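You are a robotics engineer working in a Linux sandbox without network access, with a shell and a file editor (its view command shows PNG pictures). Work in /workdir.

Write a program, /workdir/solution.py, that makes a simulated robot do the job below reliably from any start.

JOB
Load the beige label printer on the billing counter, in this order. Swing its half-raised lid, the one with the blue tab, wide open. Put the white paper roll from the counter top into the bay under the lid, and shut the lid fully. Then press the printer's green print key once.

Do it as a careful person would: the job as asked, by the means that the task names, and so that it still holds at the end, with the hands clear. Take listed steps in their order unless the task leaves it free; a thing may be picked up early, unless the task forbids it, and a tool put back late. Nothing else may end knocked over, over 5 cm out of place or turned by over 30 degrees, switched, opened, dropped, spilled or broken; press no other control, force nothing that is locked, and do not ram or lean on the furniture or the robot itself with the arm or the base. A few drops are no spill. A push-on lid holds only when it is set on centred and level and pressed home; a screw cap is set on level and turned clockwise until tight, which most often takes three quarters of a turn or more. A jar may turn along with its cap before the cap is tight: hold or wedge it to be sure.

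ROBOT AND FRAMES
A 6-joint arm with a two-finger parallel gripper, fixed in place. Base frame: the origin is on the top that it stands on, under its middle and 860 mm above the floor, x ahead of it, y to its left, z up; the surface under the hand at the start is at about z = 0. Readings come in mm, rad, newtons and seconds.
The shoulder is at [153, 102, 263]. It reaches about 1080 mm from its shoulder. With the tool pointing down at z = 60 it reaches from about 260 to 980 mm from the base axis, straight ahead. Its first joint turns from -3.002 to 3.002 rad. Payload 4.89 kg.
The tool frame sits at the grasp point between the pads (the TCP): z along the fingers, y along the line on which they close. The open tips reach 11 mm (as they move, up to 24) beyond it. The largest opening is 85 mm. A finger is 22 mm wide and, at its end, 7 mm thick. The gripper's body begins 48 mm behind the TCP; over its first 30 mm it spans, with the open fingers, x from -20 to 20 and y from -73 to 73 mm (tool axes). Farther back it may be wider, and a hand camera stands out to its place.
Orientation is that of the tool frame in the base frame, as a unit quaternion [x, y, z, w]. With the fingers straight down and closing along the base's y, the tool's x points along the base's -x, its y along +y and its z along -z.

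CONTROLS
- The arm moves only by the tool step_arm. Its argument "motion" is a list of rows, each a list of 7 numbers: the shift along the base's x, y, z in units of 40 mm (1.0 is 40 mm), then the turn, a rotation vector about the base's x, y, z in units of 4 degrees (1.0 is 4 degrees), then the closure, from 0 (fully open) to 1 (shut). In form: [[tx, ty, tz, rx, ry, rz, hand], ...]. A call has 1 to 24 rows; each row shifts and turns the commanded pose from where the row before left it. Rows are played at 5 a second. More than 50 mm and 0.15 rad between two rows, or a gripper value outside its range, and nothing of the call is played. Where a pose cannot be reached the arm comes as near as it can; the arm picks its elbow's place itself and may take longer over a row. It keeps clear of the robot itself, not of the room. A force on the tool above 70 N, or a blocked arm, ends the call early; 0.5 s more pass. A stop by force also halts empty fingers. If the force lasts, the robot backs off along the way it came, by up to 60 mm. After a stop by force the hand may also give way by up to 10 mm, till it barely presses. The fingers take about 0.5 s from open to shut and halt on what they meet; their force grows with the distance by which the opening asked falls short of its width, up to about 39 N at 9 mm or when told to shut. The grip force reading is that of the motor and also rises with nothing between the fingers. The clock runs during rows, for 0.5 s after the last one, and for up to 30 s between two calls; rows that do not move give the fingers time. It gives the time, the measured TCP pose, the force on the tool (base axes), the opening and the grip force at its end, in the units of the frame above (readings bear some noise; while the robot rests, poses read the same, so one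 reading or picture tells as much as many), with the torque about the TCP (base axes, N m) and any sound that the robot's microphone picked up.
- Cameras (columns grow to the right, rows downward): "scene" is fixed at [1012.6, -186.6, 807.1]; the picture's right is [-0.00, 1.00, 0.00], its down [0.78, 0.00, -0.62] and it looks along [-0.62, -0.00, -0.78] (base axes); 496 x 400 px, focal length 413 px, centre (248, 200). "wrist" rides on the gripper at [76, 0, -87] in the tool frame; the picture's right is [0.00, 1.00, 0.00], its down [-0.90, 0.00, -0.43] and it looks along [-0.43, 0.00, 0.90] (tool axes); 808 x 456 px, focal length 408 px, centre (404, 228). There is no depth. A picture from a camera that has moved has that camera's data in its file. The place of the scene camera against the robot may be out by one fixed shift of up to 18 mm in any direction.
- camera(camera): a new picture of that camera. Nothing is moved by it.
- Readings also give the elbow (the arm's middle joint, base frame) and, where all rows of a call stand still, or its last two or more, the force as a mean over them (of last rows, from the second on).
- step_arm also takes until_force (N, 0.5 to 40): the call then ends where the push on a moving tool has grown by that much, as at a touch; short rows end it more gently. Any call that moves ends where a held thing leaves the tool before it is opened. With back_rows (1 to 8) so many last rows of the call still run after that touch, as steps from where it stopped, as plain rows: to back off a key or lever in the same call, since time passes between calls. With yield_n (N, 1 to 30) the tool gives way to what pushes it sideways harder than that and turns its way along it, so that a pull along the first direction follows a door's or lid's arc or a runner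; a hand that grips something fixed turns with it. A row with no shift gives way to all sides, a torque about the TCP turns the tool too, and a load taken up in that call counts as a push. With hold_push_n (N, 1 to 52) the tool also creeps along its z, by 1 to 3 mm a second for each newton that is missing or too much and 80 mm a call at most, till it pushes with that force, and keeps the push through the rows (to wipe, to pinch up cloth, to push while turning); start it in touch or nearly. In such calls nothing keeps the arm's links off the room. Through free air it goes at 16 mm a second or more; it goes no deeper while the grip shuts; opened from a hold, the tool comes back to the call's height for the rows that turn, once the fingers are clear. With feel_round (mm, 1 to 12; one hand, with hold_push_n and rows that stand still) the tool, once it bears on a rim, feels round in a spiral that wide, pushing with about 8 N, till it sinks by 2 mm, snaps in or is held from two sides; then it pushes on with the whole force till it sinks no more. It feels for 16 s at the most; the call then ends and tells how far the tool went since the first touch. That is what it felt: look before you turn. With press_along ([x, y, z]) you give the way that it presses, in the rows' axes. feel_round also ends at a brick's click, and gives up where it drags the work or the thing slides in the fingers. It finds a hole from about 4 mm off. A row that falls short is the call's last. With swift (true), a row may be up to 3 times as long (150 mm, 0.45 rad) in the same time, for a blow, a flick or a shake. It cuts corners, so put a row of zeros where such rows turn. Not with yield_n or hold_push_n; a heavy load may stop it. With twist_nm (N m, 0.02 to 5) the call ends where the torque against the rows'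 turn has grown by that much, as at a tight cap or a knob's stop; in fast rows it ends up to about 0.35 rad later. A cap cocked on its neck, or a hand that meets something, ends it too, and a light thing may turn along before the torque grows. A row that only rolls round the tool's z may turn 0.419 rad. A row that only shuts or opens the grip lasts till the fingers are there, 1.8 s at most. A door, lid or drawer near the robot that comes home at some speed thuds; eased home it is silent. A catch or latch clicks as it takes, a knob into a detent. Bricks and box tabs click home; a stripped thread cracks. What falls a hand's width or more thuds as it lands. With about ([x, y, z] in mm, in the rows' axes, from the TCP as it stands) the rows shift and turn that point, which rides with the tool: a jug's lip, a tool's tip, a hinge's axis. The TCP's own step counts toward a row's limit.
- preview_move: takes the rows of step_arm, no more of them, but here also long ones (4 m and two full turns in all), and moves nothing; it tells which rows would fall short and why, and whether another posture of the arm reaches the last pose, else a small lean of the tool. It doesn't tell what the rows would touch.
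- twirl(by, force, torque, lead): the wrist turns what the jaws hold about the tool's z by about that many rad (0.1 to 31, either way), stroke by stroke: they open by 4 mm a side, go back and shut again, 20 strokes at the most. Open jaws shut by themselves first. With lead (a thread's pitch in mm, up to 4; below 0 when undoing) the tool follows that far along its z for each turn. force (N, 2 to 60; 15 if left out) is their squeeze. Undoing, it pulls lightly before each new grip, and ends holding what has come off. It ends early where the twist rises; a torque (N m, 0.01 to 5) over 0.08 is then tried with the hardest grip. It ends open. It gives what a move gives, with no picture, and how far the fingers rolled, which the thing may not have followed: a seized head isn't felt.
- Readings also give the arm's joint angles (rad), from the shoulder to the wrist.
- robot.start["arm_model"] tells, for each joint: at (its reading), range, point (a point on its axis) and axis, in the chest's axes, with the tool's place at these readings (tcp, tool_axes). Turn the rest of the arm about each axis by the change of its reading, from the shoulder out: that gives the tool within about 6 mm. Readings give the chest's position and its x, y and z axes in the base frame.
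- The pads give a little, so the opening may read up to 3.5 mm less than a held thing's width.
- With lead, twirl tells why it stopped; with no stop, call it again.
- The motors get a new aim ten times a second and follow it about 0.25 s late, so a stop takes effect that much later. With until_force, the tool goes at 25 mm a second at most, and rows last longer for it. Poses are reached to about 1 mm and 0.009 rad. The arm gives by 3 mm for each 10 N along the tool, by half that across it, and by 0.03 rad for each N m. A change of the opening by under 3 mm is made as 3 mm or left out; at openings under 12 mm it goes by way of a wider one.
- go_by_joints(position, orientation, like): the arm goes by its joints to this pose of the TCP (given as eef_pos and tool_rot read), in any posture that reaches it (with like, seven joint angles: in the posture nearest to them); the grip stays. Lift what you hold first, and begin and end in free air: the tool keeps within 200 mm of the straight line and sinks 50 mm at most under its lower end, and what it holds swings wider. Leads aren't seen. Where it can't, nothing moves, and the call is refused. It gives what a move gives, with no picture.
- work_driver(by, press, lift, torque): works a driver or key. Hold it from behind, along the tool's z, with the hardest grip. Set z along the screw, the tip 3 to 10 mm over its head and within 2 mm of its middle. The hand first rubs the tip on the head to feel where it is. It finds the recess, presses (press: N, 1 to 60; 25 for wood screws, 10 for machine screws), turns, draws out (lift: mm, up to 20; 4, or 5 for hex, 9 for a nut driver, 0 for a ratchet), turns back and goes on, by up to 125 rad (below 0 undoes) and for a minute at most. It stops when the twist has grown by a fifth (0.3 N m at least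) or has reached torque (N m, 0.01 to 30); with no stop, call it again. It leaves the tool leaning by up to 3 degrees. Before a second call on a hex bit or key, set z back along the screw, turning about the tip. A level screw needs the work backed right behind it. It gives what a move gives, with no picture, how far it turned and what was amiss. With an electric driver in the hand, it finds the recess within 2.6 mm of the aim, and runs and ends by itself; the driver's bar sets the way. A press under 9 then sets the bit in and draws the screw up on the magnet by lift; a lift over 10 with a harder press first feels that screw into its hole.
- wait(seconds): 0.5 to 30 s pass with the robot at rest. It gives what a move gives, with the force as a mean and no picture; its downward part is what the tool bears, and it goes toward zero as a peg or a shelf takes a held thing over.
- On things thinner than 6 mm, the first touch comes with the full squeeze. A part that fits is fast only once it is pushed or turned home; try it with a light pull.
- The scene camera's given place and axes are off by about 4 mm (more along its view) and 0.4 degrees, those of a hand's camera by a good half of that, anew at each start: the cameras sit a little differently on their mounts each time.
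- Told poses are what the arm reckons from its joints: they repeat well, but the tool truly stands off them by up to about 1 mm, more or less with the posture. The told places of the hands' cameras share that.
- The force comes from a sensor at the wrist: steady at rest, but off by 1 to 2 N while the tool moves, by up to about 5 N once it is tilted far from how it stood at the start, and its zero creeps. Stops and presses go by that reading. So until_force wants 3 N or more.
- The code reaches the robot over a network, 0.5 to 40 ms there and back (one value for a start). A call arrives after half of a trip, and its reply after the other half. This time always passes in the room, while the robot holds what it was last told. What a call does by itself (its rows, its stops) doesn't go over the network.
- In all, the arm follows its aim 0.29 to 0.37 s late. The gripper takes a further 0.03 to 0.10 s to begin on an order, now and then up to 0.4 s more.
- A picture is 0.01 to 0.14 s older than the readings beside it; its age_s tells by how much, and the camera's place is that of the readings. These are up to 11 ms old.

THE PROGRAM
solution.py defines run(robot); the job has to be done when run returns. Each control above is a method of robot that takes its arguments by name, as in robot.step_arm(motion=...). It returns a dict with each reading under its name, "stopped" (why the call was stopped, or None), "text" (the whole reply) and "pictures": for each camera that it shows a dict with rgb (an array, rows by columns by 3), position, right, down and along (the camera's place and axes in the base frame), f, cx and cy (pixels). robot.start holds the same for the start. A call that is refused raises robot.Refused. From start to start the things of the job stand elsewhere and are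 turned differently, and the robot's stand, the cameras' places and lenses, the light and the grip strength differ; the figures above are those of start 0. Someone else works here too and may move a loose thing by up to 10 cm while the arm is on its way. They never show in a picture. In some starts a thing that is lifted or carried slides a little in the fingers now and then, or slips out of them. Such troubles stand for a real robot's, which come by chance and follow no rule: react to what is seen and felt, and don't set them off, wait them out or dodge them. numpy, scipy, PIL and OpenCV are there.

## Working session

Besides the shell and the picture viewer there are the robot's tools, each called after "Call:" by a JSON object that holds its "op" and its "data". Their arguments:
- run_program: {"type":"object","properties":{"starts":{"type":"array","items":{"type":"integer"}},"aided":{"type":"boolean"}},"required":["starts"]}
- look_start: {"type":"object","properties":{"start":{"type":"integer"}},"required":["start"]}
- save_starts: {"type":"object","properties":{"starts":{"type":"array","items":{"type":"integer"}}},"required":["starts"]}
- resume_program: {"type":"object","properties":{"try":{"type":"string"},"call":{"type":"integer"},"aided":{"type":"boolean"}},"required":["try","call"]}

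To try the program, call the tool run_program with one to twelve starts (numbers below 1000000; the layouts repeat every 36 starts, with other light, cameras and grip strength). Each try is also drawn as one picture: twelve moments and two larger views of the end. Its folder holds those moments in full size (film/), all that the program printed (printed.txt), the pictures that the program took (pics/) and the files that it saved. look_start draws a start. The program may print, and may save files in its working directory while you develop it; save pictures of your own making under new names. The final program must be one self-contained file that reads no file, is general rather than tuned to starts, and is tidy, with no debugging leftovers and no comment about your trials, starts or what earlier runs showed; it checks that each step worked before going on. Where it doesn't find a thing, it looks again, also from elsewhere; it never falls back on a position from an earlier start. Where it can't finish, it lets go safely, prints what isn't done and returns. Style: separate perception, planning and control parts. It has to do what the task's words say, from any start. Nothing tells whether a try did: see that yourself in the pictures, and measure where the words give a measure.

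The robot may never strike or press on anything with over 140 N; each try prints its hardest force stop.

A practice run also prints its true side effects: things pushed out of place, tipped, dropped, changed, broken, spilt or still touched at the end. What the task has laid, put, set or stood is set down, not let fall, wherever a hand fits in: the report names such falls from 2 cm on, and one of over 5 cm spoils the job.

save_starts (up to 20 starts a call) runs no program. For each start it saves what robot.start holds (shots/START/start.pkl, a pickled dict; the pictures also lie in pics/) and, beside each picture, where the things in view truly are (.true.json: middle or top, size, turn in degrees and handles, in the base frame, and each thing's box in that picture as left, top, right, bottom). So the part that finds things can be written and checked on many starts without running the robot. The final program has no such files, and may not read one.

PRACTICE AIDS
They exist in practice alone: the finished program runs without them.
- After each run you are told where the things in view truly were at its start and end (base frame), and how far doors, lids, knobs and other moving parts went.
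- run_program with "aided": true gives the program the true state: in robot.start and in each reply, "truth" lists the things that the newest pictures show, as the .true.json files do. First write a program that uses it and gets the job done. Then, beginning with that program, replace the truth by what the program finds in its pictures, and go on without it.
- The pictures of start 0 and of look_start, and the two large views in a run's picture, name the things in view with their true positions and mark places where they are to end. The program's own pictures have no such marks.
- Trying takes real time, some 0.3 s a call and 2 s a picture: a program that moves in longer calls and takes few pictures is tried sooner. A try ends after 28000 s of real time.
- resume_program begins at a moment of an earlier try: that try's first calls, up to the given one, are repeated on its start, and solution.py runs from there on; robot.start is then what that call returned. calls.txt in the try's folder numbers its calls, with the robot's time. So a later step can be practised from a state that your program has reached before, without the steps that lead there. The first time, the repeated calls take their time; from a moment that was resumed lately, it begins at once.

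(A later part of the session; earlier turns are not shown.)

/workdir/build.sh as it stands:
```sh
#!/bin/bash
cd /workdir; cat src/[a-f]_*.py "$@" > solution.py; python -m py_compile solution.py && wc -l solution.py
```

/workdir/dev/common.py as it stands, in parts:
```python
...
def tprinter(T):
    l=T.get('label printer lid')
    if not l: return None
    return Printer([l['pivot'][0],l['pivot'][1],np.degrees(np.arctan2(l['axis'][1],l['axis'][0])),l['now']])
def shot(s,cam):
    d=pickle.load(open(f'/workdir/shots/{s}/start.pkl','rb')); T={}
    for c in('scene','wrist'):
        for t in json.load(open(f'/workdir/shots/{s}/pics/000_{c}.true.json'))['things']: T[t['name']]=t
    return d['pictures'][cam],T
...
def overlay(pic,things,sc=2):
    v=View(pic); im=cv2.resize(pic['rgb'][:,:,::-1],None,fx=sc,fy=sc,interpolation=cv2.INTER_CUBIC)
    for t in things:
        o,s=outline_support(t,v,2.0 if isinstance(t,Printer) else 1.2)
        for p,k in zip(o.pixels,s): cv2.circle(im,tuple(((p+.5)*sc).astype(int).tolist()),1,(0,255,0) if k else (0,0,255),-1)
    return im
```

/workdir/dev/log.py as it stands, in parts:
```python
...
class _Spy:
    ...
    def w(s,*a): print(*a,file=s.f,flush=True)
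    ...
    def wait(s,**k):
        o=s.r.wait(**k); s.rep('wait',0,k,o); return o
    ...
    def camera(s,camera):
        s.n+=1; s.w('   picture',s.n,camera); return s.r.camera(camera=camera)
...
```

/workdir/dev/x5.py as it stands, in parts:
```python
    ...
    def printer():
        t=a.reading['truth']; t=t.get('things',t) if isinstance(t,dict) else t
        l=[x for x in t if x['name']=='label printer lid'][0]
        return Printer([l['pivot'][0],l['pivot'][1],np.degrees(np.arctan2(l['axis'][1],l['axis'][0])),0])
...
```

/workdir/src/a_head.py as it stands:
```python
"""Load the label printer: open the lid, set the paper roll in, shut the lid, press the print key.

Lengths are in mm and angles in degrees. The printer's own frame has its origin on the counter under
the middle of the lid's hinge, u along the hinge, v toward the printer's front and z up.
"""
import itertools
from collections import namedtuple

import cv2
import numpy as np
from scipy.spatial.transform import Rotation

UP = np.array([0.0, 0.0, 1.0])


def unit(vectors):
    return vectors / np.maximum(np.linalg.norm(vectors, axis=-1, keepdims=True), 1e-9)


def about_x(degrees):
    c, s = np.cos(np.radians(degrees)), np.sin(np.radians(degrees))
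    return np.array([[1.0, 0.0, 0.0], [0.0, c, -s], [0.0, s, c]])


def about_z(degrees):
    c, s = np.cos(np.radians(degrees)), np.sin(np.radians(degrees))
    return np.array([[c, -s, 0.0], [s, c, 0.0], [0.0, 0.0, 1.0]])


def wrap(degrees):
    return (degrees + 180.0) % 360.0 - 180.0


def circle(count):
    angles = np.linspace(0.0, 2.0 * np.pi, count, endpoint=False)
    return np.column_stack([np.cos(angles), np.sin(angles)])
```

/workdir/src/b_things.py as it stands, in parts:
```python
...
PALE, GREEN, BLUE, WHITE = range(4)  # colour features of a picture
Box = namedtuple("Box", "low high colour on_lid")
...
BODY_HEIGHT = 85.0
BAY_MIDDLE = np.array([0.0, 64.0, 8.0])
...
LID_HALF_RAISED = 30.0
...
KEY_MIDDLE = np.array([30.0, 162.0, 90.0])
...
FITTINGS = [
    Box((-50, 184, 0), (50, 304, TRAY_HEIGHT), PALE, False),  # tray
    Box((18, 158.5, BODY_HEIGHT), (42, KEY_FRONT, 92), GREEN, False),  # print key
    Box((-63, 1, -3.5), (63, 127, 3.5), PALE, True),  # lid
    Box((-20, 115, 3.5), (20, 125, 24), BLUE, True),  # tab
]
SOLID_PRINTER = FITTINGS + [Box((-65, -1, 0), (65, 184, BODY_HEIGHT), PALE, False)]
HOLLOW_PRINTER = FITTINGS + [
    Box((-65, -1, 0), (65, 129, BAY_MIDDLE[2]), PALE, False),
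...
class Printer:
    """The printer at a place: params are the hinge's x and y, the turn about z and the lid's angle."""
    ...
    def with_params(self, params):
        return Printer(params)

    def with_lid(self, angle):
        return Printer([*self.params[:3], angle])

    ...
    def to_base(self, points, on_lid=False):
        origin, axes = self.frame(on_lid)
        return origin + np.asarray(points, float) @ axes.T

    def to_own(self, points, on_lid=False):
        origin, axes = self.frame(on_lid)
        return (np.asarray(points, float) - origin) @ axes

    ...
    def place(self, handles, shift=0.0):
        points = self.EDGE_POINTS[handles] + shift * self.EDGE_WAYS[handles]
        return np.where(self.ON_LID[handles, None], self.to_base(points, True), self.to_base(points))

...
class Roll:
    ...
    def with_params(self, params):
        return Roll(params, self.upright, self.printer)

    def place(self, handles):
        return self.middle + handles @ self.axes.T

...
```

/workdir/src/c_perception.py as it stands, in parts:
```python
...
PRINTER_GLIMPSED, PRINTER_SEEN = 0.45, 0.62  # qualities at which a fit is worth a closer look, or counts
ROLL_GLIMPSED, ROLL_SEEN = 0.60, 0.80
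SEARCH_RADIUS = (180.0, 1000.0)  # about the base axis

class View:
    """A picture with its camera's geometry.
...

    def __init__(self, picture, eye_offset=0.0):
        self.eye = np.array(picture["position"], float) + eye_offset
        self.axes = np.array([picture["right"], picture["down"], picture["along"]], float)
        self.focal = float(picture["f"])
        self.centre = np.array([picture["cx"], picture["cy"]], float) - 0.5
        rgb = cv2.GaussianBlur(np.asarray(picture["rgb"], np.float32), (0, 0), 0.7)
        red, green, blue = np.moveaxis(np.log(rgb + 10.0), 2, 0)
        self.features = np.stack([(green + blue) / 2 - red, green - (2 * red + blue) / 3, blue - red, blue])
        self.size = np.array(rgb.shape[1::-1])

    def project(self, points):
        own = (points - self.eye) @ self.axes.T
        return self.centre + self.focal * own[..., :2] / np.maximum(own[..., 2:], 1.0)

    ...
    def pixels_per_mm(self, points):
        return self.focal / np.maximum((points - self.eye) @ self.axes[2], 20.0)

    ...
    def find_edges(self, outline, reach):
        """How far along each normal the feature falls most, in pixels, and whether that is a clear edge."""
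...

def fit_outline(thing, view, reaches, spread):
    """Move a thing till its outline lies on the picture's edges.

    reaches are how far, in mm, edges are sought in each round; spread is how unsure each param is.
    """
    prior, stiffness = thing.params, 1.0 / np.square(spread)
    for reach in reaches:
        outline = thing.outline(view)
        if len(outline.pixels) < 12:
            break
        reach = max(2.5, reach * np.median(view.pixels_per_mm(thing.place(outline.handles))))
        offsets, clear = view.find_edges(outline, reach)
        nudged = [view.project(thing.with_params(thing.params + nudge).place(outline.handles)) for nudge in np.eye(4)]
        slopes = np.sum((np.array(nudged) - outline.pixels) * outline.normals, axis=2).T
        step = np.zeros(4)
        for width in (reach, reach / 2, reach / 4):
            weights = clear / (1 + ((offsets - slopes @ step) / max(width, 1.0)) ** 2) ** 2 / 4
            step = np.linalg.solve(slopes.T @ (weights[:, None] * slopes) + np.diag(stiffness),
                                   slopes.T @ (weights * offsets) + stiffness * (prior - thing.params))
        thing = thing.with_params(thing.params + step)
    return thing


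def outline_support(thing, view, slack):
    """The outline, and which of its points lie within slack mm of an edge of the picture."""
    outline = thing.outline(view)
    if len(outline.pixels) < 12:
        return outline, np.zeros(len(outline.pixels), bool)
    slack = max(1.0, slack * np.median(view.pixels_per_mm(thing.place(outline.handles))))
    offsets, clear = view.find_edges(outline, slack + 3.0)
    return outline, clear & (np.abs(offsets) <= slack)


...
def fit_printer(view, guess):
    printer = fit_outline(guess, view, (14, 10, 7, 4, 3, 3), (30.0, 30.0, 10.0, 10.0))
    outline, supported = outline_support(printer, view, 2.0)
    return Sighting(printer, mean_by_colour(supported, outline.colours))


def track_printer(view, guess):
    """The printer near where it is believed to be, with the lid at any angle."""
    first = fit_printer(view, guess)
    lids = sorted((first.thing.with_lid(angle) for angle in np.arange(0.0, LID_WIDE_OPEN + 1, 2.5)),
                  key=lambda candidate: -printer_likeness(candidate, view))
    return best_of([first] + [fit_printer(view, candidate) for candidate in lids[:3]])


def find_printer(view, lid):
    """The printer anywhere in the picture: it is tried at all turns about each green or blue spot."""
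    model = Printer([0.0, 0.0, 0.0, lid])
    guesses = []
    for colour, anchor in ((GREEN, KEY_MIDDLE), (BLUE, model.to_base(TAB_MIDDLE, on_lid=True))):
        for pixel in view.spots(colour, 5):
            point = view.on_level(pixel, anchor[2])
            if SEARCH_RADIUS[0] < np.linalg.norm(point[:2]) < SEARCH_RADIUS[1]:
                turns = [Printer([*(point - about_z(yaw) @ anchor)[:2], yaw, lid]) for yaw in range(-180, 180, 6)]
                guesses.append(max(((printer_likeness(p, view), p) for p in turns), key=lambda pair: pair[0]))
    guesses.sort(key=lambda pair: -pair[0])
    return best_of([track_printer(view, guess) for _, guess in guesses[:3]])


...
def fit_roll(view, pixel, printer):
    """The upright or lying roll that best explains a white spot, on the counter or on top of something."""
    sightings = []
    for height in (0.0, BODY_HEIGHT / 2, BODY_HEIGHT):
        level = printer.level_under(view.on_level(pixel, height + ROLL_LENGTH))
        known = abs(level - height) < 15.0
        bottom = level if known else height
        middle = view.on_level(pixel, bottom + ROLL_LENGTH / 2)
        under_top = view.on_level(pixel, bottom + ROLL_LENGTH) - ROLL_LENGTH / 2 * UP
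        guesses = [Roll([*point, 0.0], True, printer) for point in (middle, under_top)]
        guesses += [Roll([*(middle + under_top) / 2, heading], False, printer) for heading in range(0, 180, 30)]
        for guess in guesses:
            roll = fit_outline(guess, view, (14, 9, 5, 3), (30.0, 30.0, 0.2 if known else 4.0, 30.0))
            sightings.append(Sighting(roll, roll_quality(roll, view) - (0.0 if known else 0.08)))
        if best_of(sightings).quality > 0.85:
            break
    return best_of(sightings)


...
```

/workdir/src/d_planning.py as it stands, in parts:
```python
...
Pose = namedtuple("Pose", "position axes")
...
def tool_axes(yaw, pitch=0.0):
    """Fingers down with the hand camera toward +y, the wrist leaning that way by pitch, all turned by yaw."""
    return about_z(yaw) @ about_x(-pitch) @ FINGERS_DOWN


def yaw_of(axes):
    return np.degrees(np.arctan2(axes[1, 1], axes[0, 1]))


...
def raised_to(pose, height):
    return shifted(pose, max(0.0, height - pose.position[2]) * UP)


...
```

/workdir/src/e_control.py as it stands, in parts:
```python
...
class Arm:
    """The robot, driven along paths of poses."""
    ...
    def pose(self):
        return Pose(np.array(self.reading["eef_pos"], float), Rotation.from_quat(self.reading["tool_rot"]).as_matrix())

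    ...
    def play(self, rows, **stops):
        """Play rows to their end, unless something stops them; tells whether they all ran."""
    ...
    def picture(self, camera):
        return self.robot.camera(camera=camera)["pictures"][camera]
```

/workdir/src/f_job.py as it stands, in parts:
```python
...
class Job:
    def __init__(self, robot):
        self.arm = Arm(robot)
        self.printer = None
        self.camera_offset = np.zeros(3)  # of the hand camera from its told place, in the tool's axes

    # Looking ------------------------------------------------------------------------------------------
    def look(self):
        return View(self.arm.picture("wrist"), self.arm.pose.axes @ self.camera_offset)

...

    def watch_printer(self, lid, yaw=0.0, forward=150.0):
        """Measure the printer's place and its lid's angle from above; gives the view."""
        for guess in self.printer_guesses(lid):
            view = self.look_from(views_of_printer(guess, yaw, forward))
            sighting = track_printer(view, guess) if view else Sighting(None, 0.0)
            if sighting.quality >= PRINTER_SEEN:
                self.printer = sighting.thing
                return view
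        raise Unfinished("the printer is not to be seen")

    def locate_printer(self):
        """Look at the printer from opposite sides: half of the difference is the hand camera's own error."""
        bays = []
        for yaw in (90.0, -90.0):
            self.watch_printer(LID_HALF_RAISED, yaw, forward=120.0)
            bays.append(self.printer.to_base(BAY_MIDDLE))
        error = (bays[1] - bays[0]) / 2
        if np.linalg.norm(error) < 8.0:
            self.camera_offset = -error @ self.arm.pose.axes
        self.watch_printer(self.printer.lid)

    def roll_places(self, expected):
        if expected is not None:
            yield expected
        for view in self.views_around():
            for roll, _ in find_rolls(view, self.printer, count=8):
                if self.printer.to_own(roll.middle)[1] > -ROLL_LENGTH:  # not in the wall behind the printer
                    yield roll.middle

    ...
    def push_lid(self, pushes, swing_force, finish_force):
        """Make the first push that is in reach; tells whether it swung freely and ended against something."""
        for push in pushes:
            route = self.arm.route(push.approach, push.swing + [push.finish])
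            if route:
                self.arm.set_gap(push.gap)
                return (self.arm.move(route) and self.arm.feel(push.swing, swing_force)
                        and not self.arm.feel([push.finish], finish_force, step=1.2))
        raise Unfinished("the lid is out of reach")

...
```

```bash
cd /workdir && for s in 19 22; do echo == $s; grep -v preview runs/018_start$s/log.txt | cut -c1-200 | head -26; done; ls runs/018_start19/pics | head -40; cat dev/grid.py dev/common.py
```

```text
== 19
   picture 1 scene
    track_printer (('', [460.5, -360.5, 0.2, 29.7]), 0.83)
    track_printer (('', [507.5, 5.5, -39.5, 41.5]), 0.23)
    track_printer (('', [586.4, 326.5, -61.4, 27.8]), 0.25)
4.2 move<travel<look_from<watch_printer 6  [460.1, -241.0, 329.9] F [0.0, 0.2, -0.2] gap 85.0 q7 -0.833   
   picture 2 wrist
    track_printer (('', [474.4, -361.9, 1.2, 27.9]), 0.61)
   picture 3 wrist
    track_printer (('', [474.4, -362.0, 1.2, 27.9]), 0.61)
    track_printer (('', [474.4, -361.9, 1.2, 28.0]), 0.61)
    track_printer (('', [474.4, -361.9, 1.2, 28.0]), 0.61)
7.1 move<travel<look_from<watch_printer 2  [471.9, -241.5, 329.8] F [-0.9, 0.1, -0.2] gap 85.0 q7 -0.841   
   picture 4 wrist
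    track_printer (('', [473.0, -361.4, 0.0, 28.4]), 0.64)
12.9 move<travel<look_from<watch_printer 24  [471.8, -241.5, 329.8] F [-0.2, 0.0, -0.1] gap 85.0 q7 1.855   
14.8 move<travel<look_from<watch_printer 6  [471.9, -241.5, 329.7] F [-0.8, 0.1, -0.4] gap 85.0 q7 2.328   
   picture 5 wrist
    track_printer (('', [466.0, -369.3, 0.6, 27.7]), 0.58)
   picture 6 scene
    track_printer (('', [460.0, -360.5, 0.1, 29.6]), 0.85)
    track_printer (('', [460.0, -360.5, 0.1, 29.6]), 0.85)
    track_printer (('', [315.2, 6.4, -41.3, 42.2]), 0.25)
17.4 move<travel<look_from<watch_printer 2  [460.1, -240.8, 330.3] F [0.3, 0.1, 0.0] gap 85.0 q7 2.311   
   picture 7 wrist
    track_printer (('', [466.2, -368.8, 0.5, 28.0]), 0.66)
21.9 move<travel<look_from<watch_printer 18  [464.2, -218.4, 330.3] F [-0.2, -0.3, -0.3] gap 85.0 q7 0.77   
== 22
   picture 1 scene
    track_printer (('', [487.8, -411.3, -0.0, 29.8]), 0.91)
    track_printer (('', [487.9, -411.3, -0.0, 30.0]), 0.91)
    track_printer (('', [735.9, -77.5, 175.4, 25.2]), 0.3)
4.5 move<travel<look_from<watch_printer 12  [488.3, -290.9, 330.2] F [-0.8, -0.1, 0.8] gap 85.3 q7 -0.857   
   picture 2 wrist
    track_printer (('', [483.9, -414.1, -2.1, 30.2]), 0.18)
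   picture 3 wrist
    track_printer (('', [469.3, -416.6, -0.5, 28.3]), 0.85)
    track_printer (('', [469.3, -416.7, -0.5, 28.3]), 0.84)
    track_printer (('', [469.3, -416.6, -0.5, 28.4]), 0.85)
7.4 move<travel<look_from<watch_printer 2  [470.3, -297.3, 329.9] F [-0.2, 0.1, -0.1] gap 85.3 q7 -0.885   
   picture 4 wrist
    track_printer (('', [469.9, -417.1, -0.3, 28.1]), 0.73)
13.1 move<travel<look_from<watch_printer 24  [470.3, -297.4, 329.8] F [-0.2, 0.3, 0.4] gap 85.3 q7 1.789   
14.9 move<travel<look_from<watch_printer 6  [470.3, -297.4, 329.6] F [0.0, -0.6, 0.4] gap 85.3 q7 2.251   
   picture 5 wrist
    track_printer (('', [470.5, -416.0, 0.2, 28.3]), 0.79)
19.4 move<travel<look_from<watch_printer 18  [470.1, -265.8, 329.5] F [0.4, 0.1, -0.2] gap 85.3 q7 0.716   
   picture 6 wrist
    track_printer (('', [470.5, -415.5, 0.0, 28.8]), 0.98)
21.1 nudge<set_gap<push_lid<open_lid 1  [470.2, -265.8, 330.5] F [0.0, 0.1, 0.1] gap 0.0 q7 0.716   
24.7 move<push_lid<open_lid 15  [470.4, -244.2, 160.0] F [-0.3, -0.2, 1.4] gap 0.0 q7 0.901   
32.4 feel<push_lid<open_lid 24 {'until_force': 6.0} [470.1, -376.5, 222.1] F [-0.4, 0.1, 0.3] gap 0.0 q7 0.661   
34.1 feel<push_lid<open_lid 4 {'until_force': 6.0} [469.9, -403.7, 225.8] F [-0.6, -0.1, 0.2] gap 0.0 q7 0.62   
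36.5 feel<push_lid<open_lid 9 {'until_force': 3.0} [470.6, -411.5, 227.9] F [-0.4, 0.0, 0.7] gap 0.0 q7 0.611 stopped in row 9: the force on the tool changed by as much a  
000_scene.json
000_scene.png
000_wrist.json
000_wrist.png
001_scene.json
001_scene.png
004_wrist.json
004_wrist.png
005_wrist.json
005_wrist.png
009_wrist.json
009_wrist.png
015_wrist.json
015_wrist.png
016_scene.json
016_scene.png
019_wrist.json
019_wrist.png
023_wrist.json
023_wrist.png
037_wrist.json
037_wrist.png
038_scene.json
038_scene.png
041_wrist.json
041_wrist.png
046_wrist.json
046_wrist.png
059_wrist.json
059_wrist.png
071_wrist.json
071_wrist.png
085_wrist.json
085_wrist.png
import sys,cv2,numpy as np
out=sys.argv[1]; cols=int(sys.argv[2]); sc=float(sys.argv[3])
ims=[cv2.imread(f) for f in sys.argv[4:]]
h=max(i.shape[0] for i in ims); w=max(i.shape[1] for i in ims)
r=[]
for f,i in zip(sys.argv[4:],ims):
    c=np.zeros((h,w,3),np.uint8); c[:i.shape[0],:i.shape[1]]=i
    c=cv2.resize(c,None,fx=sc,fy=sc,interpolation=cv2.INTER_AREA if sc<1 else cv2.INTER_CUBIC)
    cv2.putText(c,'/'.join(f.split('/')[-3:]),(4,14),0,0.45,(0,255,255),1); r.append(c)
while len(r)%cols: r.append(r[0]*0)
cv2.imwrite(out,np.vstack([np.hstack(r[i:i+cols]) for i in range(0,len(r),cols)]))
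import sys,glob,pickle,json,time,numpy as np,cv2
exec(''.join(open(f'/workdir/src/{n}.py').read() for n in('a_head','b_things','c_perception')))
def tprinter(T):
    l=T.get('label printer lid')
    if not l: return None
    return Printer([l['pivot'][0],l['pivot'][1],np.degrees(np.arctan2(l['axis'][1],l['axis'][0])),l['now']])
def shot(s,cam):
    d=pickle.load(open(f'/workdir/shots/{s}/start.pkl','rb')); T={}
    for c in('scene','wrist'):
        for t in json.load(open(f'/workdir/shots/{s}/pics/000_{c}.true.json'))['things']: T[t['name']]=t
    return d['pictures'][cam],T
def snap(f):
    d=pickle.load(open(f,'rb')); return d['pic'],{t['name']:t for t in d['truth']}
def overlay(pic,things,sc=2):
    v=View(pic); im=cv2.resize(pic['rgb'][:,:,::-1],None,fx=sc,fy=sc,interpolation=cv2.INTER_CUBIC)
    for t in things:
        o,s=outline_support(t,v,2.0 if isinstance(t,Printer) else 1.2)
        for p,k in zip(o.pixels,s): cv2.circle(im,tuple(((p+.5)*sc).astype(int).tolist()),1,(0,255,0) if k else (0,0,255),-1)
    return im
```

```bash
cd /workdir && cat runs/018_start19/pics/004_wrist.json; cat > dev/ov.py <<'EOF'
# overlay of the tracked printer on pictures of a run: ov.py out x y yaw run:pic:lid ...
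import sys; sys.path.insert(0,'/workdir/dev')
from common import *
def load(f):
    p=json.load(open(f+'.json')); p['rgb']=cv2.imread(f+'.png')[:,:,::-1].copy(); return p
if __name__=='__main__':
    out=sys.argv[1]; x,y,yaw=map(float,sys.argv[2:5]); ims=[]
    for a in sys.argv[5:]:
        r,n,lid=a.split(':'); p=load(f'/workdir/runs/{r}/pics/{n}')
        v=View(p); s=track_printer(v,Printer([x,y,yaw,float(lid)]))
        o,sup=outline_support(s.thing,v,2.0)
        print(a,s.thing.params.round(1),round(s.quality,2),{c:(int((o.colours==c).sum()),round(float(sup[o.colours==c].mean()),2)) for c in set(o.colours.tolist())})
        im=overlay(p,[s.thing],2); c=(v.project(s.thing.to_base((0,120,50)))*2).astype(int)
        im=np.pad(im,((500,500),(500,500),(0,0)))[c[1]+500-380:c[1]+500+380,c[0]+500-380:c[0]+500+380]
        ims.append(im)
    cv2.imwrite(out,np.hstack(ims))
EOF
python dev/ov.py pics/o19.png 469 -363.5 0 018_start19:015_wrist:30 018_start19:059_wrist:97
```

```text
{"position": [384.1, -240.8, 417.0], "right": [-0.0002, 1.0, 0.0005], "down": [0.9026, -0.0001, 0.4305], "along": [0.4305, 0.0006, -0.9026], "f": 408.3, "cx": 404.0, "cy": 228.0, "age_s": 0.048}018_start19:015_wrist:30 [ 466.  -369.3    0.6   27.7] 0.58 {0: (145, 0.48), 1: (22, 0.59), 2: (50, 0.78)}
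018_start19:059_wrist:97 [ 4.717e+02 -3.652e+02 -2.000e-01  9.470e+01] 0.64 {0: (174, 0.49), 1: (22, 0.59), 2: (27, 0.96)}
```

View /workdir/pics/o19.png

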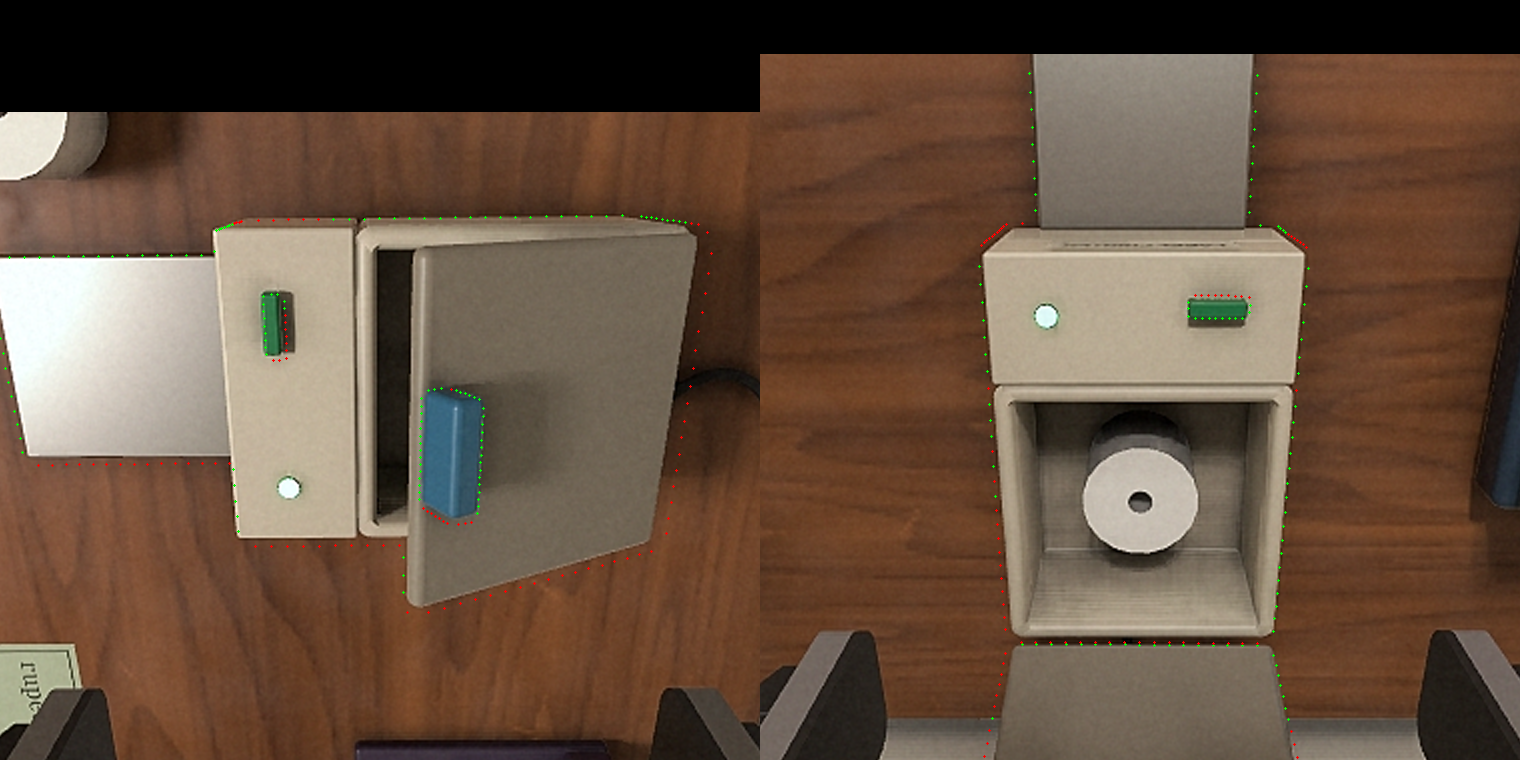

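```bash
cd /workdir && cp -r src src_v1 && python - <<'EOF'
p='src/c_perception.py'; s=open(p).read()
s=s.replace('''    def __init__(self, picture, eye_offset=0.0):
        self.eye = np.array(picture["position"], float) + eye_offset
        self.axes = np.array([picture["right"], picture["down"], picture["along"]], float)
''','''    def __init__(self, picture):
        self.told_eye = np.array(picture["position"], float)
        self.told_axes = np.array([picture["right"], picture["down"], picture["along"]], float)
        self.eye, self.axes = self.told_eye, self.told_axes
''')
s=s.replace('''    def project(self, points):
''','''    def corrected(self, mounting):
        """This view with the camera shifted (mm) and turned (degrees) from its told place, in its own axes."""
        view = copy.copy(self)
        view.eye = self.told_eye + mounting[:3] @ self.told_axes
        view.axes = Rotation.from_rotvec(mounting[3:], degrees=True).as_matrix() @ self.told_axes
        return view

    def project(self, points):
''',1)
old=s[s.index('def fit_outline'):s.index('def outline_support')]
new='''def edge_misfits(thing, view, reach, nudged):
    """For each point of the outline: how far off its edge lies, how each nudge moves it, and how far was sought."""
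    outline = thing.outline(view)
    if len(outline.pixels) < 12:
        return np.zeros(0), np.zeros((0, len(nudged))), np.zeros(0)
    reach = max(2.5, reach * np.median(view.pixels_per_mm(thing.place(outline.handles))))
    offsets, clear = view.find_edges(outline, reach)
    moved = np.array([other_view.project(other.place(outline.handles)) for other, other_view in nudged])
    slopes = np.sum((moved - outline.pixels) * outline.normals, axis=2).T
    return offsets[clear], slopes[clear], np.full(clear.sum(), reach)


def fit_params(stage, prior, spread, reaches):
    """The params at which the outlines lie on the pictures' edges; stage turns them into pairs of thing and view.

    spread is how unsure each param is; reaches are how far, in mm, edges are sought in each round.
    """
    params, stiffness = prior, 1.0 / np.square(spread)
    for reach in reaches:
        nudged = zip(*(stage(params + nudge) for nudge in np.eye(len(params))))
        misfits = [edge_misfits(*pair, reach, others) for pair, others in zip(stage(params), nudged)]
        offsets, slopes, sought = (np.concatenate(column) for column in zip(*misfits))
        step = np.zeros(len(params))
        for width in (sought, sought / 2, sought / 4):
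            weights = 0.25 / (1 + ((offsets - slopes @ step) / np.maximum(width, 1.0)) ** 2) ** 2
            step = np.linalg.solve(slopes.T @ (weights[:, None] * slopes) + np.diag(stiffness),
                                   slopes.T @ (weights * offsets) + stiffness * (prior - params))
        params = params + step
    return params


def fit_outline(thing, view, spread, reaches):
    return thing.with_params(fit_params(lambda p: [(thing.with_params(p), view)], thing.params, spread, reaches))


'''
s=s.replace(old,new)
s=s.replace("fit_outline(guess, view, (14, 10, 7, 4, 3, 3), (30.0, 30.0, 10.0, 10.0))","fit_outline(guess, view, PRINTER_SPREAD, (14, 10, 7, 4, 3, 3))")
s=s.replace("fit_outline(guess, view, (14, 9, 5, 3), (30.0, 30.0, 0.2 if known else 4.0, 30.0))","fit_outline(guess, view, (30.0, 30.0, 0.2 if known else 4.0, 30.0), (14, 9, 5, 3))")
s=s.replace('''SEARCH_RADIUS =''','''PRINTER_SPREAD = (30.0, 30.0, 10.0, 10.0)
MOUNTING_SPREAD = (2.5, 2.5, 5.0, 0.25, 0.25, 0.25)
SEARCH_RADIUS =''',1)
s=s.replace('''def find_printer(view, lid):''','''def calibrate(views, printer):
    """The printer and the hand camera's mounting error that together explain all of that camera's views."""
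    def stage(params):
        return [(Printer(params[:4]), view.corrected(params[4:])) for view in views]

    params = fit_params(stage, np.pad(printer.params, (0, 6)), PRINTER_SPREAD + MOUNTING_SPREAD, (14, 10, 7, 4, 3, 3))
    return Printer(params[:4]), params[4:]


def find_printer(view, lid):''')
open(p,'w').write(s)
p='src/a_head.py'; s=open(p).read()
s=s.replace("import itertools\n","import copy\nimport itertools\n")
open(p,'w').write(s)
EOF
cat > dev/t7.py <<'EOF'
import sys; sys.path.insert(0,'/workdir/dev')
from common import *
from ov import load
import re,os
from multiprocessing import Pool
def truth(s):
    return tprinter(shot(s,'scene')[1])
def looks(d):
    """pictures in which the printer was tracked: (file, logged params)"""
    files=sorted(f[:-4] for f in glob.glob(d+'/pics/*.png') if not os.path.basename(f).startswith('000'))
    L=open(d+'/log.txt').read().split('\n'); out=[]
    for i,l in enumerate(L):
        m=re.match(r'\s+picture (\d+) wrist',l)
        if m and 'track_printer' in L[i+1] and 'track_printer' not in L[i+2]:
            p,q=eval(L[i+1].split('track_printer')[1]); out.append((files[int(m[1])-1],p[1],q))
    return out
def one(d):
    s=int(d.split('start')[1]); T=truth(s); lk=[x for x in looks(d) if x[2]>0.62]
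    first=[x for x in lk if 20<x[1][3]<40][:3]; rest=[x for x in lk if not 20<x[1][3]<40]
    views=[View(load(f)) for f,_,_ in first]; t=time.time()
    P,m=calibrate(views,Printer(first[-1][1])); t=time.time()-t
    err=lambda P: (T.to_own(P.to_base(KEY_MIDDLE))-KEY_MIDDLE)[:2]
    line=f"{s:2d} m{m[:3].round(1)}{m[3:].round(2)} e{err(P).round(1)} lid{P.lid:.1f} q{[round(float(fit_printer(v.corrected(m),P).quality),2) for v in views]}"
    R=[]
    for f,p,q in rest[:3]:
        g=track_printer(View(load(f)).corrected(m),P.with_lid(100 if p[3]>50 else 0))
        line+=f" | {err(g.thing).round(1)} {g.thing.lid:.1f} {g.quality:.2f}"; R.append([*err(g.thing),g.thing.lid,g.quality,*err(Printer(p)),p[3],q])
    return line,R,err(P),m
if __name__=='__main__':
    ds=[d for r in('016','017','018') for d in sorted(glob.glob(f'/workdir/runs/{r}_start*'))]
    res=Pool(6).map(one,ds)
    for r in res: print(r[0])
    R=np.array([r[1] for r in res]); np.set_printoptions(precision=2,suppress=True)
    print('new(u v lid q) old(u v lid q)'); print('mean',R.mean(0)); print('std',R.std(0)); print('min',R.min(0))
    E=np.array([r[2] for r in res]); print(E.mean(0),E.std(0)); M=np.array([r[3] for r in res]); print(M.mean(0),M.std(0))
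EOF
nproc; time python dev/t7.py
```

```text
2
 1 m[-1.6  1.2 -2.1][ 0.12  0.08 -0.05] e[-0.5  0.6] lid30.3 q[0.89, 0.94, 0.94] | [-0.5  0.4] 101.9 0.81 | [-0.6  0.7] 101.7 0.79 | [-0.5  0.7] 0.9 1.00
15 m[ 0.1  0.1 -5.4][-0.08  0.11  0.02] e[0.5 0.8] lid30.2 q[0.92, 0.93, 0.96] | [0.8 0.5] 101.2 0.89 | [0.5 0.4] 101.4 0.90 | [0.9 0.5] 0.7 1.00
 2 m[-0.2  0.4  1.6][-0.06  0.03 -0.  ] e[0.  0.4] lid30.1 q[0.91, 0.95, 0.91] | [0.3 0.3] 101.8 0.90 | [0.2 0.1] 101.7 0.80 | [0.4 0.4] 0.7 1.00
21 m[ 0.2 -0.7 -2.9][-0.15  0.19  0.08] e[-0.5  1.7] lid30.1 q[0.83, 0.9, 0.83] | [-0.5  1.3] 101.3 0.86 | [-0.6  1.7] 101.2 0.82 | [-0.3  1.7] 1.0 0.98
24 m[ 2.2  0.4 -0.6][ 0.05 -0.11 -0.01] e[-0.5  0.4] lid30.4 q[0.96, 0.96, 0.9] | [-0.2 -0.2] 102.5 0.79 | [-0.4  0. ] 102.3 0.89 | [-0.4  0.1] 1.0 1.00
 3 m[-0.6 -1.7  1.2][-0.16 -0.08 -0.05] e[0.8 0.7] lid30.1 q[0.87, 0.9, 0.83] | [0.9 0.6] 101.4 0.80 | [0.9 0.5] 101.4 0.82 | [0.6 0.8] 1.0 0.98
10 m[-2.1  0.4 -5.2][-0.08  0.   -0.08] e[-0.2  0.5] lid30.3 q[0.96, 0.95, 0.88] | [-0.1  0.4] 102.3 0.82 | [-0.4  0.3] 102.3 0.82 | [-0.2  0.8] 0.7 1.00
11 m[ 0.6  1.3 -4.6][ 0.15 -0.03 -0.01] e[-0.3  0.5] lid30.5 q[0.93, 0.94, 0.95] | [ 0.1 -0.1] 101.9 0.81 | [ 0.  -0.2] 101.7 0.90 | [0.1 0.3] 1.0 1.00
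21 m[ 0.2 -0.9 -3. ][-0.12  0.19  0.09] e[-0.5  1.6] lid30.1 q[0.84, 0.92, 0.85] | [-0.6  1.3] 101.2 0.88 | [-0.4  1.5] 101.4 0.79 | [-0.2  1.9] 1.0 0.96
 5 m[-1.8 -0.6 -5.8][-0.03  0.21  0.08] e[ 0.5 -1.4] lid30.2 q[0.96, 0.93, 0.97] | [ 0.8 -1.8] 103.8 0.85 | [ 1.1 -1.9] 103.6 0.86 | [ 0.6 -2. ] 0.7 1.00
 6 m[-2.5  1.1 -5.2][0.02 0.14 0.  ] e[0.4 1.1] lid30.3 q[0.94, 0.92, 0.92] | [0.5 0.6] 101.7 0.82 | [0.3 0.8] 101.8 0.90 | [0.3 1.1] 0.8 0.96
 7 m[-0.   1.4 -4.6][0.05 0.   0.02] e[-0.  -0.3] lid30.3 q[0.94, 0.94, 0.91] | [-0.1 -0.9] 102.8 0.83 | [ 0.1 -0.8] 102.5 0.90 | [ 0.4 -0.5] 0.9 1.00
 8 m[-1.4  1.  -1.1][-0.1   0.11  0.03] e[ 0.2 -0.2] lid30.1 q[0.9, 0.91, 0.87] | [ 0.4 -0.3] 100.8 0.80 | [ 0.3 -0.2] 101.5 0.79 | [0.3 0.2] 0.9 0.91
 9 m[-0.8  3.2  2.6][-0.03  0.09  0.03] e[-0.3  0. ] lid30.1 q[0.95, 0.98, 0.92] | [ 0.1 -0.6] 102.0 0.78 | [-0.3 -0.7] 102.1 0.89 | [-0.2 -0.2] 0.9 0.93
12 m[ 1.9 -1.4 -4.5][-0.17 -0.04  0.01] e[-0.2  0.4] lid30.1 q[0.87, 0.91, 0.82] | [0.1 0.4] 101.2 0.82 | [-0.1  0.3] 101.4 0.80 | [0.3 0.8] 1.2 0.90
13 m[-1.8  0.8 -4.4][ 0.02 -0.08 -0.11] e[-0.7  0.4] lid30.3 q[0.93, 0.93, 0.99] | [-0.6  0.1] 102.6 0.79 | [-0.8  0.2] 101.9 0.89 | [-0.9  0.3] 0.8 1.00
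14 m[-1.2 -1.  -1.4][-0.03  0.07  0.01] e[-0.1  0.6] lid30.2 q[0.91, 0.95, 0.99] | [-0.1  0.3] 102.5 0.90 | [-0.1 -0.1] 102.9 0.89 | [-0.3  0.1] 0.7 1.00
16 m[-0.4  3.3 -0.5][0.1  0.1  0.07] e[0.3 0.1] lid30.2 q[0.94, 0.96, 1.0] | [ 0.4 -0.3] 102.5 0.90 | [ 0.7 -0.4] 102.9 0.89 | [ 0.1 -0.7] 0.6 1.00
17 m[ 0.5 -0.2 -5. ][-0.06  0.05 -0.01] e[0.5 1. ] lid30.3 q[0.95, 0.93, 0.92] | [0.6 0.6] 102.3 0.82 | [0.4 0.5] 101.5 0.83 | [0.9 0.5] 0.8 1.00
18 m[ 1.7 -0.6 -3.8][-0.06 -0.12 -0.04] e[0.4 0.1] lid30.2 q[0.9, 0.93, 0.93] | [ 0.6 -0.2] 102.1 0.82 | [0.3 0.1] 102.2 0.81 | [0.3 0.2] 0.9 1.00
19 m[ -2.4   0.6 -10.4][-0.04  0.23  0.09] e[-0.2  1. ] lid30.4 q[0.95, 0.97, 1.0] | [-0.4  0. ] 102.6 0.90 | [-0.3 -0.2] 102.2 0.90 | [-0.2  0.5] 0.8 1.00
20 m[ 0.7  0.4 -0.6][-0.12 -0.2  -0.13] e[-0.   0.2] lid30.1 q[0.95, 0.97, 0.99] | [ 0.1 -0.2] 102.5 0.90 | [ 0.1 -0.1] 102.7 0.90 | [-0.1  0.1] 0.7 1.00
22 m[-0.   1.4 -5.4][ 0.02 -0.06 -0.05] e[ 0.3 -0.7] lid30.1 q[0.94, 0.97, 0.92] | [ 0.3 -1.6] 102.8 0.82 | [ 0.2 -1.5] 102.3 0.81 | [ 0.4 -1.4] 0.6 1.00
23 m[ 0.4 -1.1 -7. ][-0.09  0.03  0.03] e[ 0.9 -0.3] lid30.2 q[0.92, 0.93, 0.83] | [ 0.7 -0.7] 101.9 0.82 | [ 0.9 -0.7] 102.7 0.89 | [ 0.7 -0.1] 0.9 1.00
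25 m[-1.6 -2.4 -8.1][-0.17 -0.07 -0.07] e[0.3 0.9] lid30.3 q[0.96, 0.93, 0.99] | [0.6 0.3] 102.3 0.81 | [0.9 0.4] 102.7 0.88 | [0.5 0.8] 1.1 0.99
 4 m[ 1.   2.7 -4.8][-0.15 -0.05 -0.05] e[0.9 0. ] lid30.2 q[0.97, 0.95, 0.84] | [ 1.  -0.7] 102.1 0.81 | [ 1.  -0.7] 101.9 0.86 | [ 1.1 -0.7] 0.7 1.00
new(u v lid q) old(u v lid q)
mean [[  0.19  -0.02 102.08   0.84   0.24  -0.15  98.7    0.83]
 [  0.15  -0.   102.07   0.85   0.14  -0.09  98.76   0.82]
 [  0.17   0.24   0.85   0.98   0.17  -0.13  -0.32   0.94]]
std [[0.47 0.72 0.64 0.04 0.57 0.85 2.5  0.05]
 [0.53 0.79 0.59 0.04 0.56 0.94 2.57 0.06]
 [0.47 0.83 0.15 0.03 0.5  0.86 1.   0.06]]
min [[ -0.63  -1.79 100.79   0.78  -0.97  -2.11  94.3    0.73]
 [ -0.78  -1.95 101.16   0.79  -0.92  -2.15  94.4    0.64]
 [ -0.91  -1.98   0.62   0.9   -0.88  -1.9   -3.2    0.8 ]]
[0.07 0.4 ] [0.45 0.65]
[-0.34  0.35 -3.5  -0.04  0.03 -0.  ] [1.3  1.41 2.99 0.09 0.11 0.06]
real	0m11.104s
user	0m19.839s
sys	0m0.519s
```

```bash
cd /workdir && python - <<'EOF'
p='src/b_things.py'; s=open(p).read()
s=s.replace('''SOLID_PRINTER = FITTINGS + [Box((-65, -1, 0), (65, 184, BODY_HEIGHT), PALE, False)]
''','''EDGE_ROUNDING = {PALE: 0.6, GREEN: 0.0, BLUE: 0.0}  # rounded edges draw the outline in by so much
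SOLID_PRINTER = [
    box._replace(low=np.add(box.low, EDGE_ROUNDING[box.colour]), high=np.subtract(box.high, EDGE_ROUNDING[box.colour]))
    for box in FITTINGS + [Box((-65, -1, 0), (65, 184, BODY_HEIGHT), PALE, False)]]
''')
open(p,'w').write(s)
EOF
for v in "0.5 0.0 0.0" "0.8 0.0 0.0" "0.5 0.5 0.5" "0.7 0.3 0.7"; do set -- $v; sed -i -E "s/^EDGE_ROUNDING = \{.*\}/EDGE_ROUNDING = {PALE: $1, GREEN: $2, BLUE: $3}/" src/b_things.py; echo "## $v"; python dev/t7.py | tail -11 | grep -v min | cut -c1-45 | tr '\n' ' '; echo; done; python - <<'EOF'
import json
for t in json.load(open('/workdir/shots/0/pics/000_scene.true.json'))['things']:
    if 'printer' in t['name'] and 'cord' not in t['name'] and 'plug' not in t['name']: print(t)
EOF
```

```text
## 0.5 0.0 0.0
mean [[ 0.18  0.31 99.78  0.82  0.24 -0.15 98  [ 0.14  0.32 99.82  0.84  0.14 -0.09 98.76    [ 0.16  0.87  0.85  0.96  0.17 -0.13 -0.32   std [[0.47 0.72 0.46 0.03 0.57 0.85 2.5  0.05  [0.53 0.77 0.44 0.04 0.56 0.94 2.57 0.06]  [0.47 0.8  0.15 0.04 0.5  0.86 1.   0.06]]  [-0.85 -1.71 99.15  0.8  -0.92 -2.15 94.4     [-0.9  -1.29  0.54  0.89 -0.88 -1.9  -3.2    [0.08 0.48] [0.45 0.67] [-0.35  0.06 -1.15 -0.09  0.03 -0.01] [1.29 1 
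## 0.8 0.0 0.0
mean [[ 0.19  0.7  98.85  0.76  0.24 -0.15 98  [ 0.15  0.69 98.9   0.77  0.14 -0.09 98.76    [ 0.16  1.21  0.82  0.95  0.17 -0.13 -0.32   std [[0.47 0.73 0.39 0.03 0.57 0.85 2.5  0.05  [0.52 0.77 0.43 0.03 0.56 0.94 2.57 0.06]  [0.47 0.78 0.16 0.05 0.5  0.86 1.   0.06]]  [-0.79 -1.29 98.09  0.74 -0.92 -2.15 94.4     [-0.88 -0.83  0.47  0.89 -0.88 -1.9  -3.2    [0.09 0.52] [0.45 0.68] [-0.34 -0.22  0.21 -0.1   0.03 -0.01] [1.29 1 
## 0.5 0.5 0.5
mean [[  0.17   0.17 100.68   0.87   0.24  -0  [  0.14   0.18 100.72   0.87   0.14  -0.09    [  0.15   0.63   0.87   0.99   0.17  -0.13   std [[0.47 0.66 0.55 0.04 0.57 0.85 2.5  0.05  [0.52 0.73 0.55 0.04 0.56 0.94 2.57 0.06]  [0.46 0.78 0.18 0.02 0.5  0.86 1.   0.06]]  [-0.82 -1.68 99.93  0.8  -0.92 -2.15 94.4     [-0.89 -1.38  0.57  0.92 -0.88 -1.9  -3.2    [0.09 0.37] [0.45 0.63] [-0.3  -0.15 -1.28 -0.05  0.03 -0.  ] [1.31 1 
## 0.7 0.3 0.7
mean [[  0.22   0.43 100.23   0.78   0.24  -0  [  0.18   0.44 100.25   0.8    0.14  -0.09    [  0.17   1.05   0.99   0.98   0.17  -0.13   std [[0.47 0.69 0.48 0.04 0.57 0.85 2.5  0.05  [0.51 0.73 0.49 0.06 0.56 0.94 2.57 0.06]  [0.46 0.76 0.15 0.03 0.5  0.86 1.   0.06]]  [-0.79 -1.46 99.56  0.73 -0.92 -2.15 94.4     [-0.83 -0.78  0.67  0.89 -0.88 -1.9  -3.2    [0.1  0.47] [0.45 0.64] [-0.33 -0.14 -0.25 -0.09  0.03 -0.01] [1.32 1 
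{'name': 'label printer lid', 'centre': [469.0, -356.0, 126.0], 'handles': [[469.0, -318.0, 166.0]], 'moves': 'turns', 'axis': [1.0, 0.0, 0.0], 'pivot': [469.0, -414.0, 92.0], 'now': 30.0, 'shut_open': [0.0, 100.0], 'box': [139, 166, 192, 230]}
{'name': 'label printer roll bay', 'top': [469.0, -350.0, 8.0], 'size': [108.0, 108.0], 'yaw': 180.0}
{'name': 'label printer print key', 'centre': [499.0, -252.0, 85.0], 'handles': [[499.0, -248.0, 85.0]], 'moves': 'slides', 'axis': [0.0, -1.0, 0.0], 'now': -0.0, 'shut_open': [0.0, 3.0], 'box': [214, 213, 218, 224]}
{'name': 'label printer', 'centre': [469.0, -263.0, 43.0], 'size': [130.0, 305.0, 85.0], 'yaw': 180.0, 'tilt': 0, 'foot_top_z': [0.0, 85.0], 'box': [139, 186, 280, 253]}
```

```bash
cd /workdir && python - <<'EOF'
import re
p='src/b_things.py'; s=open(p).read()
old=s[s.index('EDGE_ROUNDING ='):s.index('HOLLOW_PRINTER = ')]
new='''EDGE_ROUNDING = 0.5  # rounded edges draw the outline in by so much
SOLID_PRINTER = [box._replace(low=np.add(box.low, EDGE_ROUNDING), high=np.subtract(box.high, EDGE_ROUNDING))
                 for box in FITTINGS + [Box((-65, -1, 0), (65, 184, BODY_HEIGHT), PALE, False)]]
'''
s=s.replace(old,new); open(p,'w').write(s)
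p='src/f_job.py'; s=open(p).read()
s=s.replace('''        self.camera_offset = np.zeros(3)  # of the hand camera from its told place, in the tool's axes
''','''        self.mounting = np.zeros(6)  # how the hand camera is off from its told place and axes
''')
s=s.replace('''View(self.arm.picture("wrist"), self.arm.pose.axes @ self.camera_offset)''','''View(self.arm.picture("wrist")).corrected(self.mounting)''')
s=s.replace('''def watch_printer(self, lid, yaw=0.0, forward=150.0):''','''def watch_printer(self, lid, yaw=0.0, forward=150.0, least_quality=PRINTER_SEEN):''')
s=s.replace('''            if sighting.quality >= PRINTER_SEEN:
                self.printer''','''            if sighting.quality >= least_quality:
                self.printer''')
old=s[s.index('    def locate_printer'):s.index('    def roll_places')]
new='''    def locate_printer(self):
        """Look at the printer with the hand turned three ways, which also tells how its camera is mounted."""
        views = []
        for yaw, forward in ((90.0, 120.0), (-90.0, 120.0), (0.0, 150.0)):
            views.append(self.watch_printer(LID_HALF_RAISED, yaw, forward, PRINTER_SEEN if views else PRINTER_GLIMPSED))
            self.printer, self.mounting = calibrate(views, self.printer)

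'''
s=s.replace(old,new)
s=s.replace("finish_force, step=1.2","finish_force, step=0.9")
open(p,'w').write(s)
EOF
python dev/t7.py | tail -12 | cut -c1-100; ./build.sh dev/log.py; cat runs/018_start12/calls.txt | sed -n 20,45p | cut -c1-120
```

```text
new(u v lid q) old(u v lid q)
mean [[  0.17   0.17 100.68   0.87   0.24  -0.15  98.7    0.83]
 [  0.14   0.18 100.72   0.87   0.14  -0.09  98.76   0.82]
 [  0.15   0.63   0.87   0.99   0.17  -0.13  -0.32   0.94]]
std [[0.47 0.66 0.55 0.04 0.57 0.85 2.5  0.05]
 [0.52 0.73 0.55 0.04 0.56 0.94 2.57 0.06]
 [0.46 0.78 0.18 0.02 0.5  0.86 1.   0.06]]
min [[-0.64 -1.35 99.85  0.81 -0.97 -2.11 94.3   0.73]
 [-0.82 -1.68 99.93  0.8  -0.92 -2.15 94.4   0.64]
 [-0.89 -1.38  0.57  0.92 -0.88 -1.9  -3.2   0.8 ]]
[0.09 0.37] [0.45 0.63]
[-0.3  -0.15 -1.28 -0.05  0.03 -0.  ] [1.31 1.36 2.92 0.11 0.11 0.05]
1059 solution.py
20 35.2 s preview_move
21 38.1 s step_arm
22 39.7 s step_arm
23 39.7 s camera
24 39.9 s camera
25 41.2 s preview_move
26 44.5 s step_arm
27 44.6 s camera
28 45.6 s preview_move
29 45.7 s preview_move
30 49.8 s step_arm
31 49.8 s camera
32 52.5 s step_arm
33 54.3 s step_arm
34 56.4 s step_arm
35 60.3 s step_arm
36 65.4 s step_arm
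37 66.5 s step_arm
38 66.6 s preview_move
39 70.7 s step_arm
40 71.8 s step_arm
41 71.9 s camera
42 72.0 s preview_move
43 73.4 s step_arm
44 75.9 s step_arm
45 86.0 s step_arm
```

```bash
cd /workdir && cat > dev/drop.py <<'EOF'


# ---- practice only: let the roll fall at chosen places and see how the program recovers
_run2 = run
def run(robot):
    pending=[]; state={}
    old_move=Arm.move; old_places=Job.roll_places; old_load=Job.load_roll
    def truth(arm):
        t=arm.robot.r.camera(camera='wrist').get('truth') or []
        t=t.get('things',t) if isinstance(t,dict) else t
        P=state['job'].printer
        return [(P.to_own(x['centre']).round().tolist(),x.get('tilt'),x.get('yaw')) for x in t if 'roll' in x['name'] and 'bay' not in x['name']]
    def move(self,path,step=40.0):
        if step==30.0 and pending:
            u,v,tilt,speed=pending.pop(); P=state['job'].printer
            goal=Pose(P.to_base((u,v+speed*2,self.pose.position[2]+(12 if tilt else 0))),self.pose.axes)
            old_move(self,[goal])
            if tilt: old_move(self,[Pose(goal.position,goal.axes@Rotation.from_euler('y',tilt,degrees=True).as_matrix())])
            row=[*(-P.front*speed/40).tolist(),0,0,0]
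            self.play([row+[1.0]]*2+[row+[0.1]]*2); self.closure=1.0; self.wait(1.5)
            old_move(self,[raised_to(goal,230)])
            old_move(self,[Pose(self.pose.position,tool_axes(yaw_of(goal.axes)))])
            print('DROP',(u,v,tilt,speed),'->',truth(self),'t',self.reading['time']); self.robot.w('DROP',u,v,tilt,speed)
            return False
        return old_move(self,path,step)
    def places(self,expected):
        if expected is None and state.get('again'): expected=self.printer.to_base(BAY_MIDDLE)+28*UP
        return old_places(self,expected)
    def load(self):
        state['job']=self
        for d in DROPS:
            pending.append(d); old_load(self); state['again']=True
            print('   loaded',truth(self.arm),'t',self.arm.reading['time'],'printer',self.printer.params.round())
            if pending: print('   (drop not made)'); break
    Arm.move=move; Job.roll_places=places; Job.load_roll=load
    _run2(robot)
EOF
echo "DROPS=[(0,240,0,20),(0,205,0,0),(-20,155,0,0),(0,160,0,20),(0,64,0,0),(0,110,0,20)]" > dev/dropp.py; ./build.sh dev/log.py dev/dropp.py dev/drop.py
```

```text
1096 solution.py
```

Call:
{"op": "run_program", "data": {"starts": [12], "aided": true}}

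```text
start 12: the program ran to its end; ended at 203 s after 128 calls; force stops 0; side effects: none; picture: runs/019_start12/film.png
truly, at the start (base frame, mm): label printer lid middle [470.0, -306.0, 126.0], turned to 30.0 degrees (shut 0.0, open 100.0); thermal paper roll middle [546.0, 33.0, 29.0], turned 179.0 degrees; label printer roll bay top [470.0, -300.0, 8.0], turned 180.0 degrees; label printer print key middle [500.0, -202.0, 85.0], slid to -0.0 (shut 0.0, open 3.0); label printer middle [470.0, -213.0, 43.0], turned 180.0 degrees; label printer plug middle [440.0, -488.0, 150.0], turned 180.0 degrees; card reader pay key middle [690.0, -135.0, 38.0], slid to -0.0 (shut 0.0, open 3.0)
truly, at the end (base frame, mm): label printer lid middle [470.0, -296.0, 92.0], turned to -0.0 degrees (shut 0.0, open 100.0); label printer print key middle [500.0, -202.0, 85.0], slid to -0.0 (shut 0.0, open 3.0); label printer middle [470.0, -213.0, 43.0], turned 180.0 degrees; card reader pay key middle [690.0, -135.0, 38.0], slid to -0.0 (shut 0.0, open 3.0); label printer plug middle [440.0, -488.0, 150.0], turned 180.0 degrees; card reader middle [710.0, -215.0, 48.0], turned 180.0 degrees; banknote middle [230.0, -30.0, 0.0], its own corners [[300.0, 2.0, 0.0], [160.0, 2.0, 0.0], [160.0, -62.0, 0.0], [300.0, -62.0, 0.0]], 100% lying open; label printer cord middle [442.0, -444.0, 35.0]
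truly, parts that move: label printer lid turns from 0 (shut) to 100 (open) degrees: 30 at the start, -0 to 100 on the way, -0 at the end; label printer print key slides from 0 (shut) to 3 (open) mm: -0 at the start, -0 to 2.6 on the way, -0 at the end; card reader pay key slides from 0 (shut) to 3 (open) mm: -0 at the start, -0 to -0 on the way, -0 at the end; lost drawer slides from 0 (shut) to 336 (open) mm: 0 at the start, 0 to 0 on the way, 0 at the end
DROP (0, 240, 0, 20) -> [([2.0, 240.0, 41.0], 0, 178.0)] t 65.3
The roll slipped out of the fingers; looking for it again.
   loaded [([-0.0, 64.0, 37.0], 0, -137.0)] t 100.0 printer [ 469. -363.   -0.  100.]
DROP (0, 205, 0, 0) -> [([1.0, 229.0, 40.0], 90, 180.0)] t 123.5
The roll slipped out of the fingers; looking for it again.
   loaded [([-3.0, 67.0, 36.0], 90, 135.0)] t 156.1 printer [ 469. -364.   -0.  100.]
The roll lies in the bay with no room for the fingers around it; it stays as it is.
   loaded [([-2.0, 66.0, 36.0], 90, 135.0)] t 161.4 printer [ 469. -363.   -0.  100.]
   (drop not made)
Done: the roll is in the printer, the lid is shut and a label has been printed.
```

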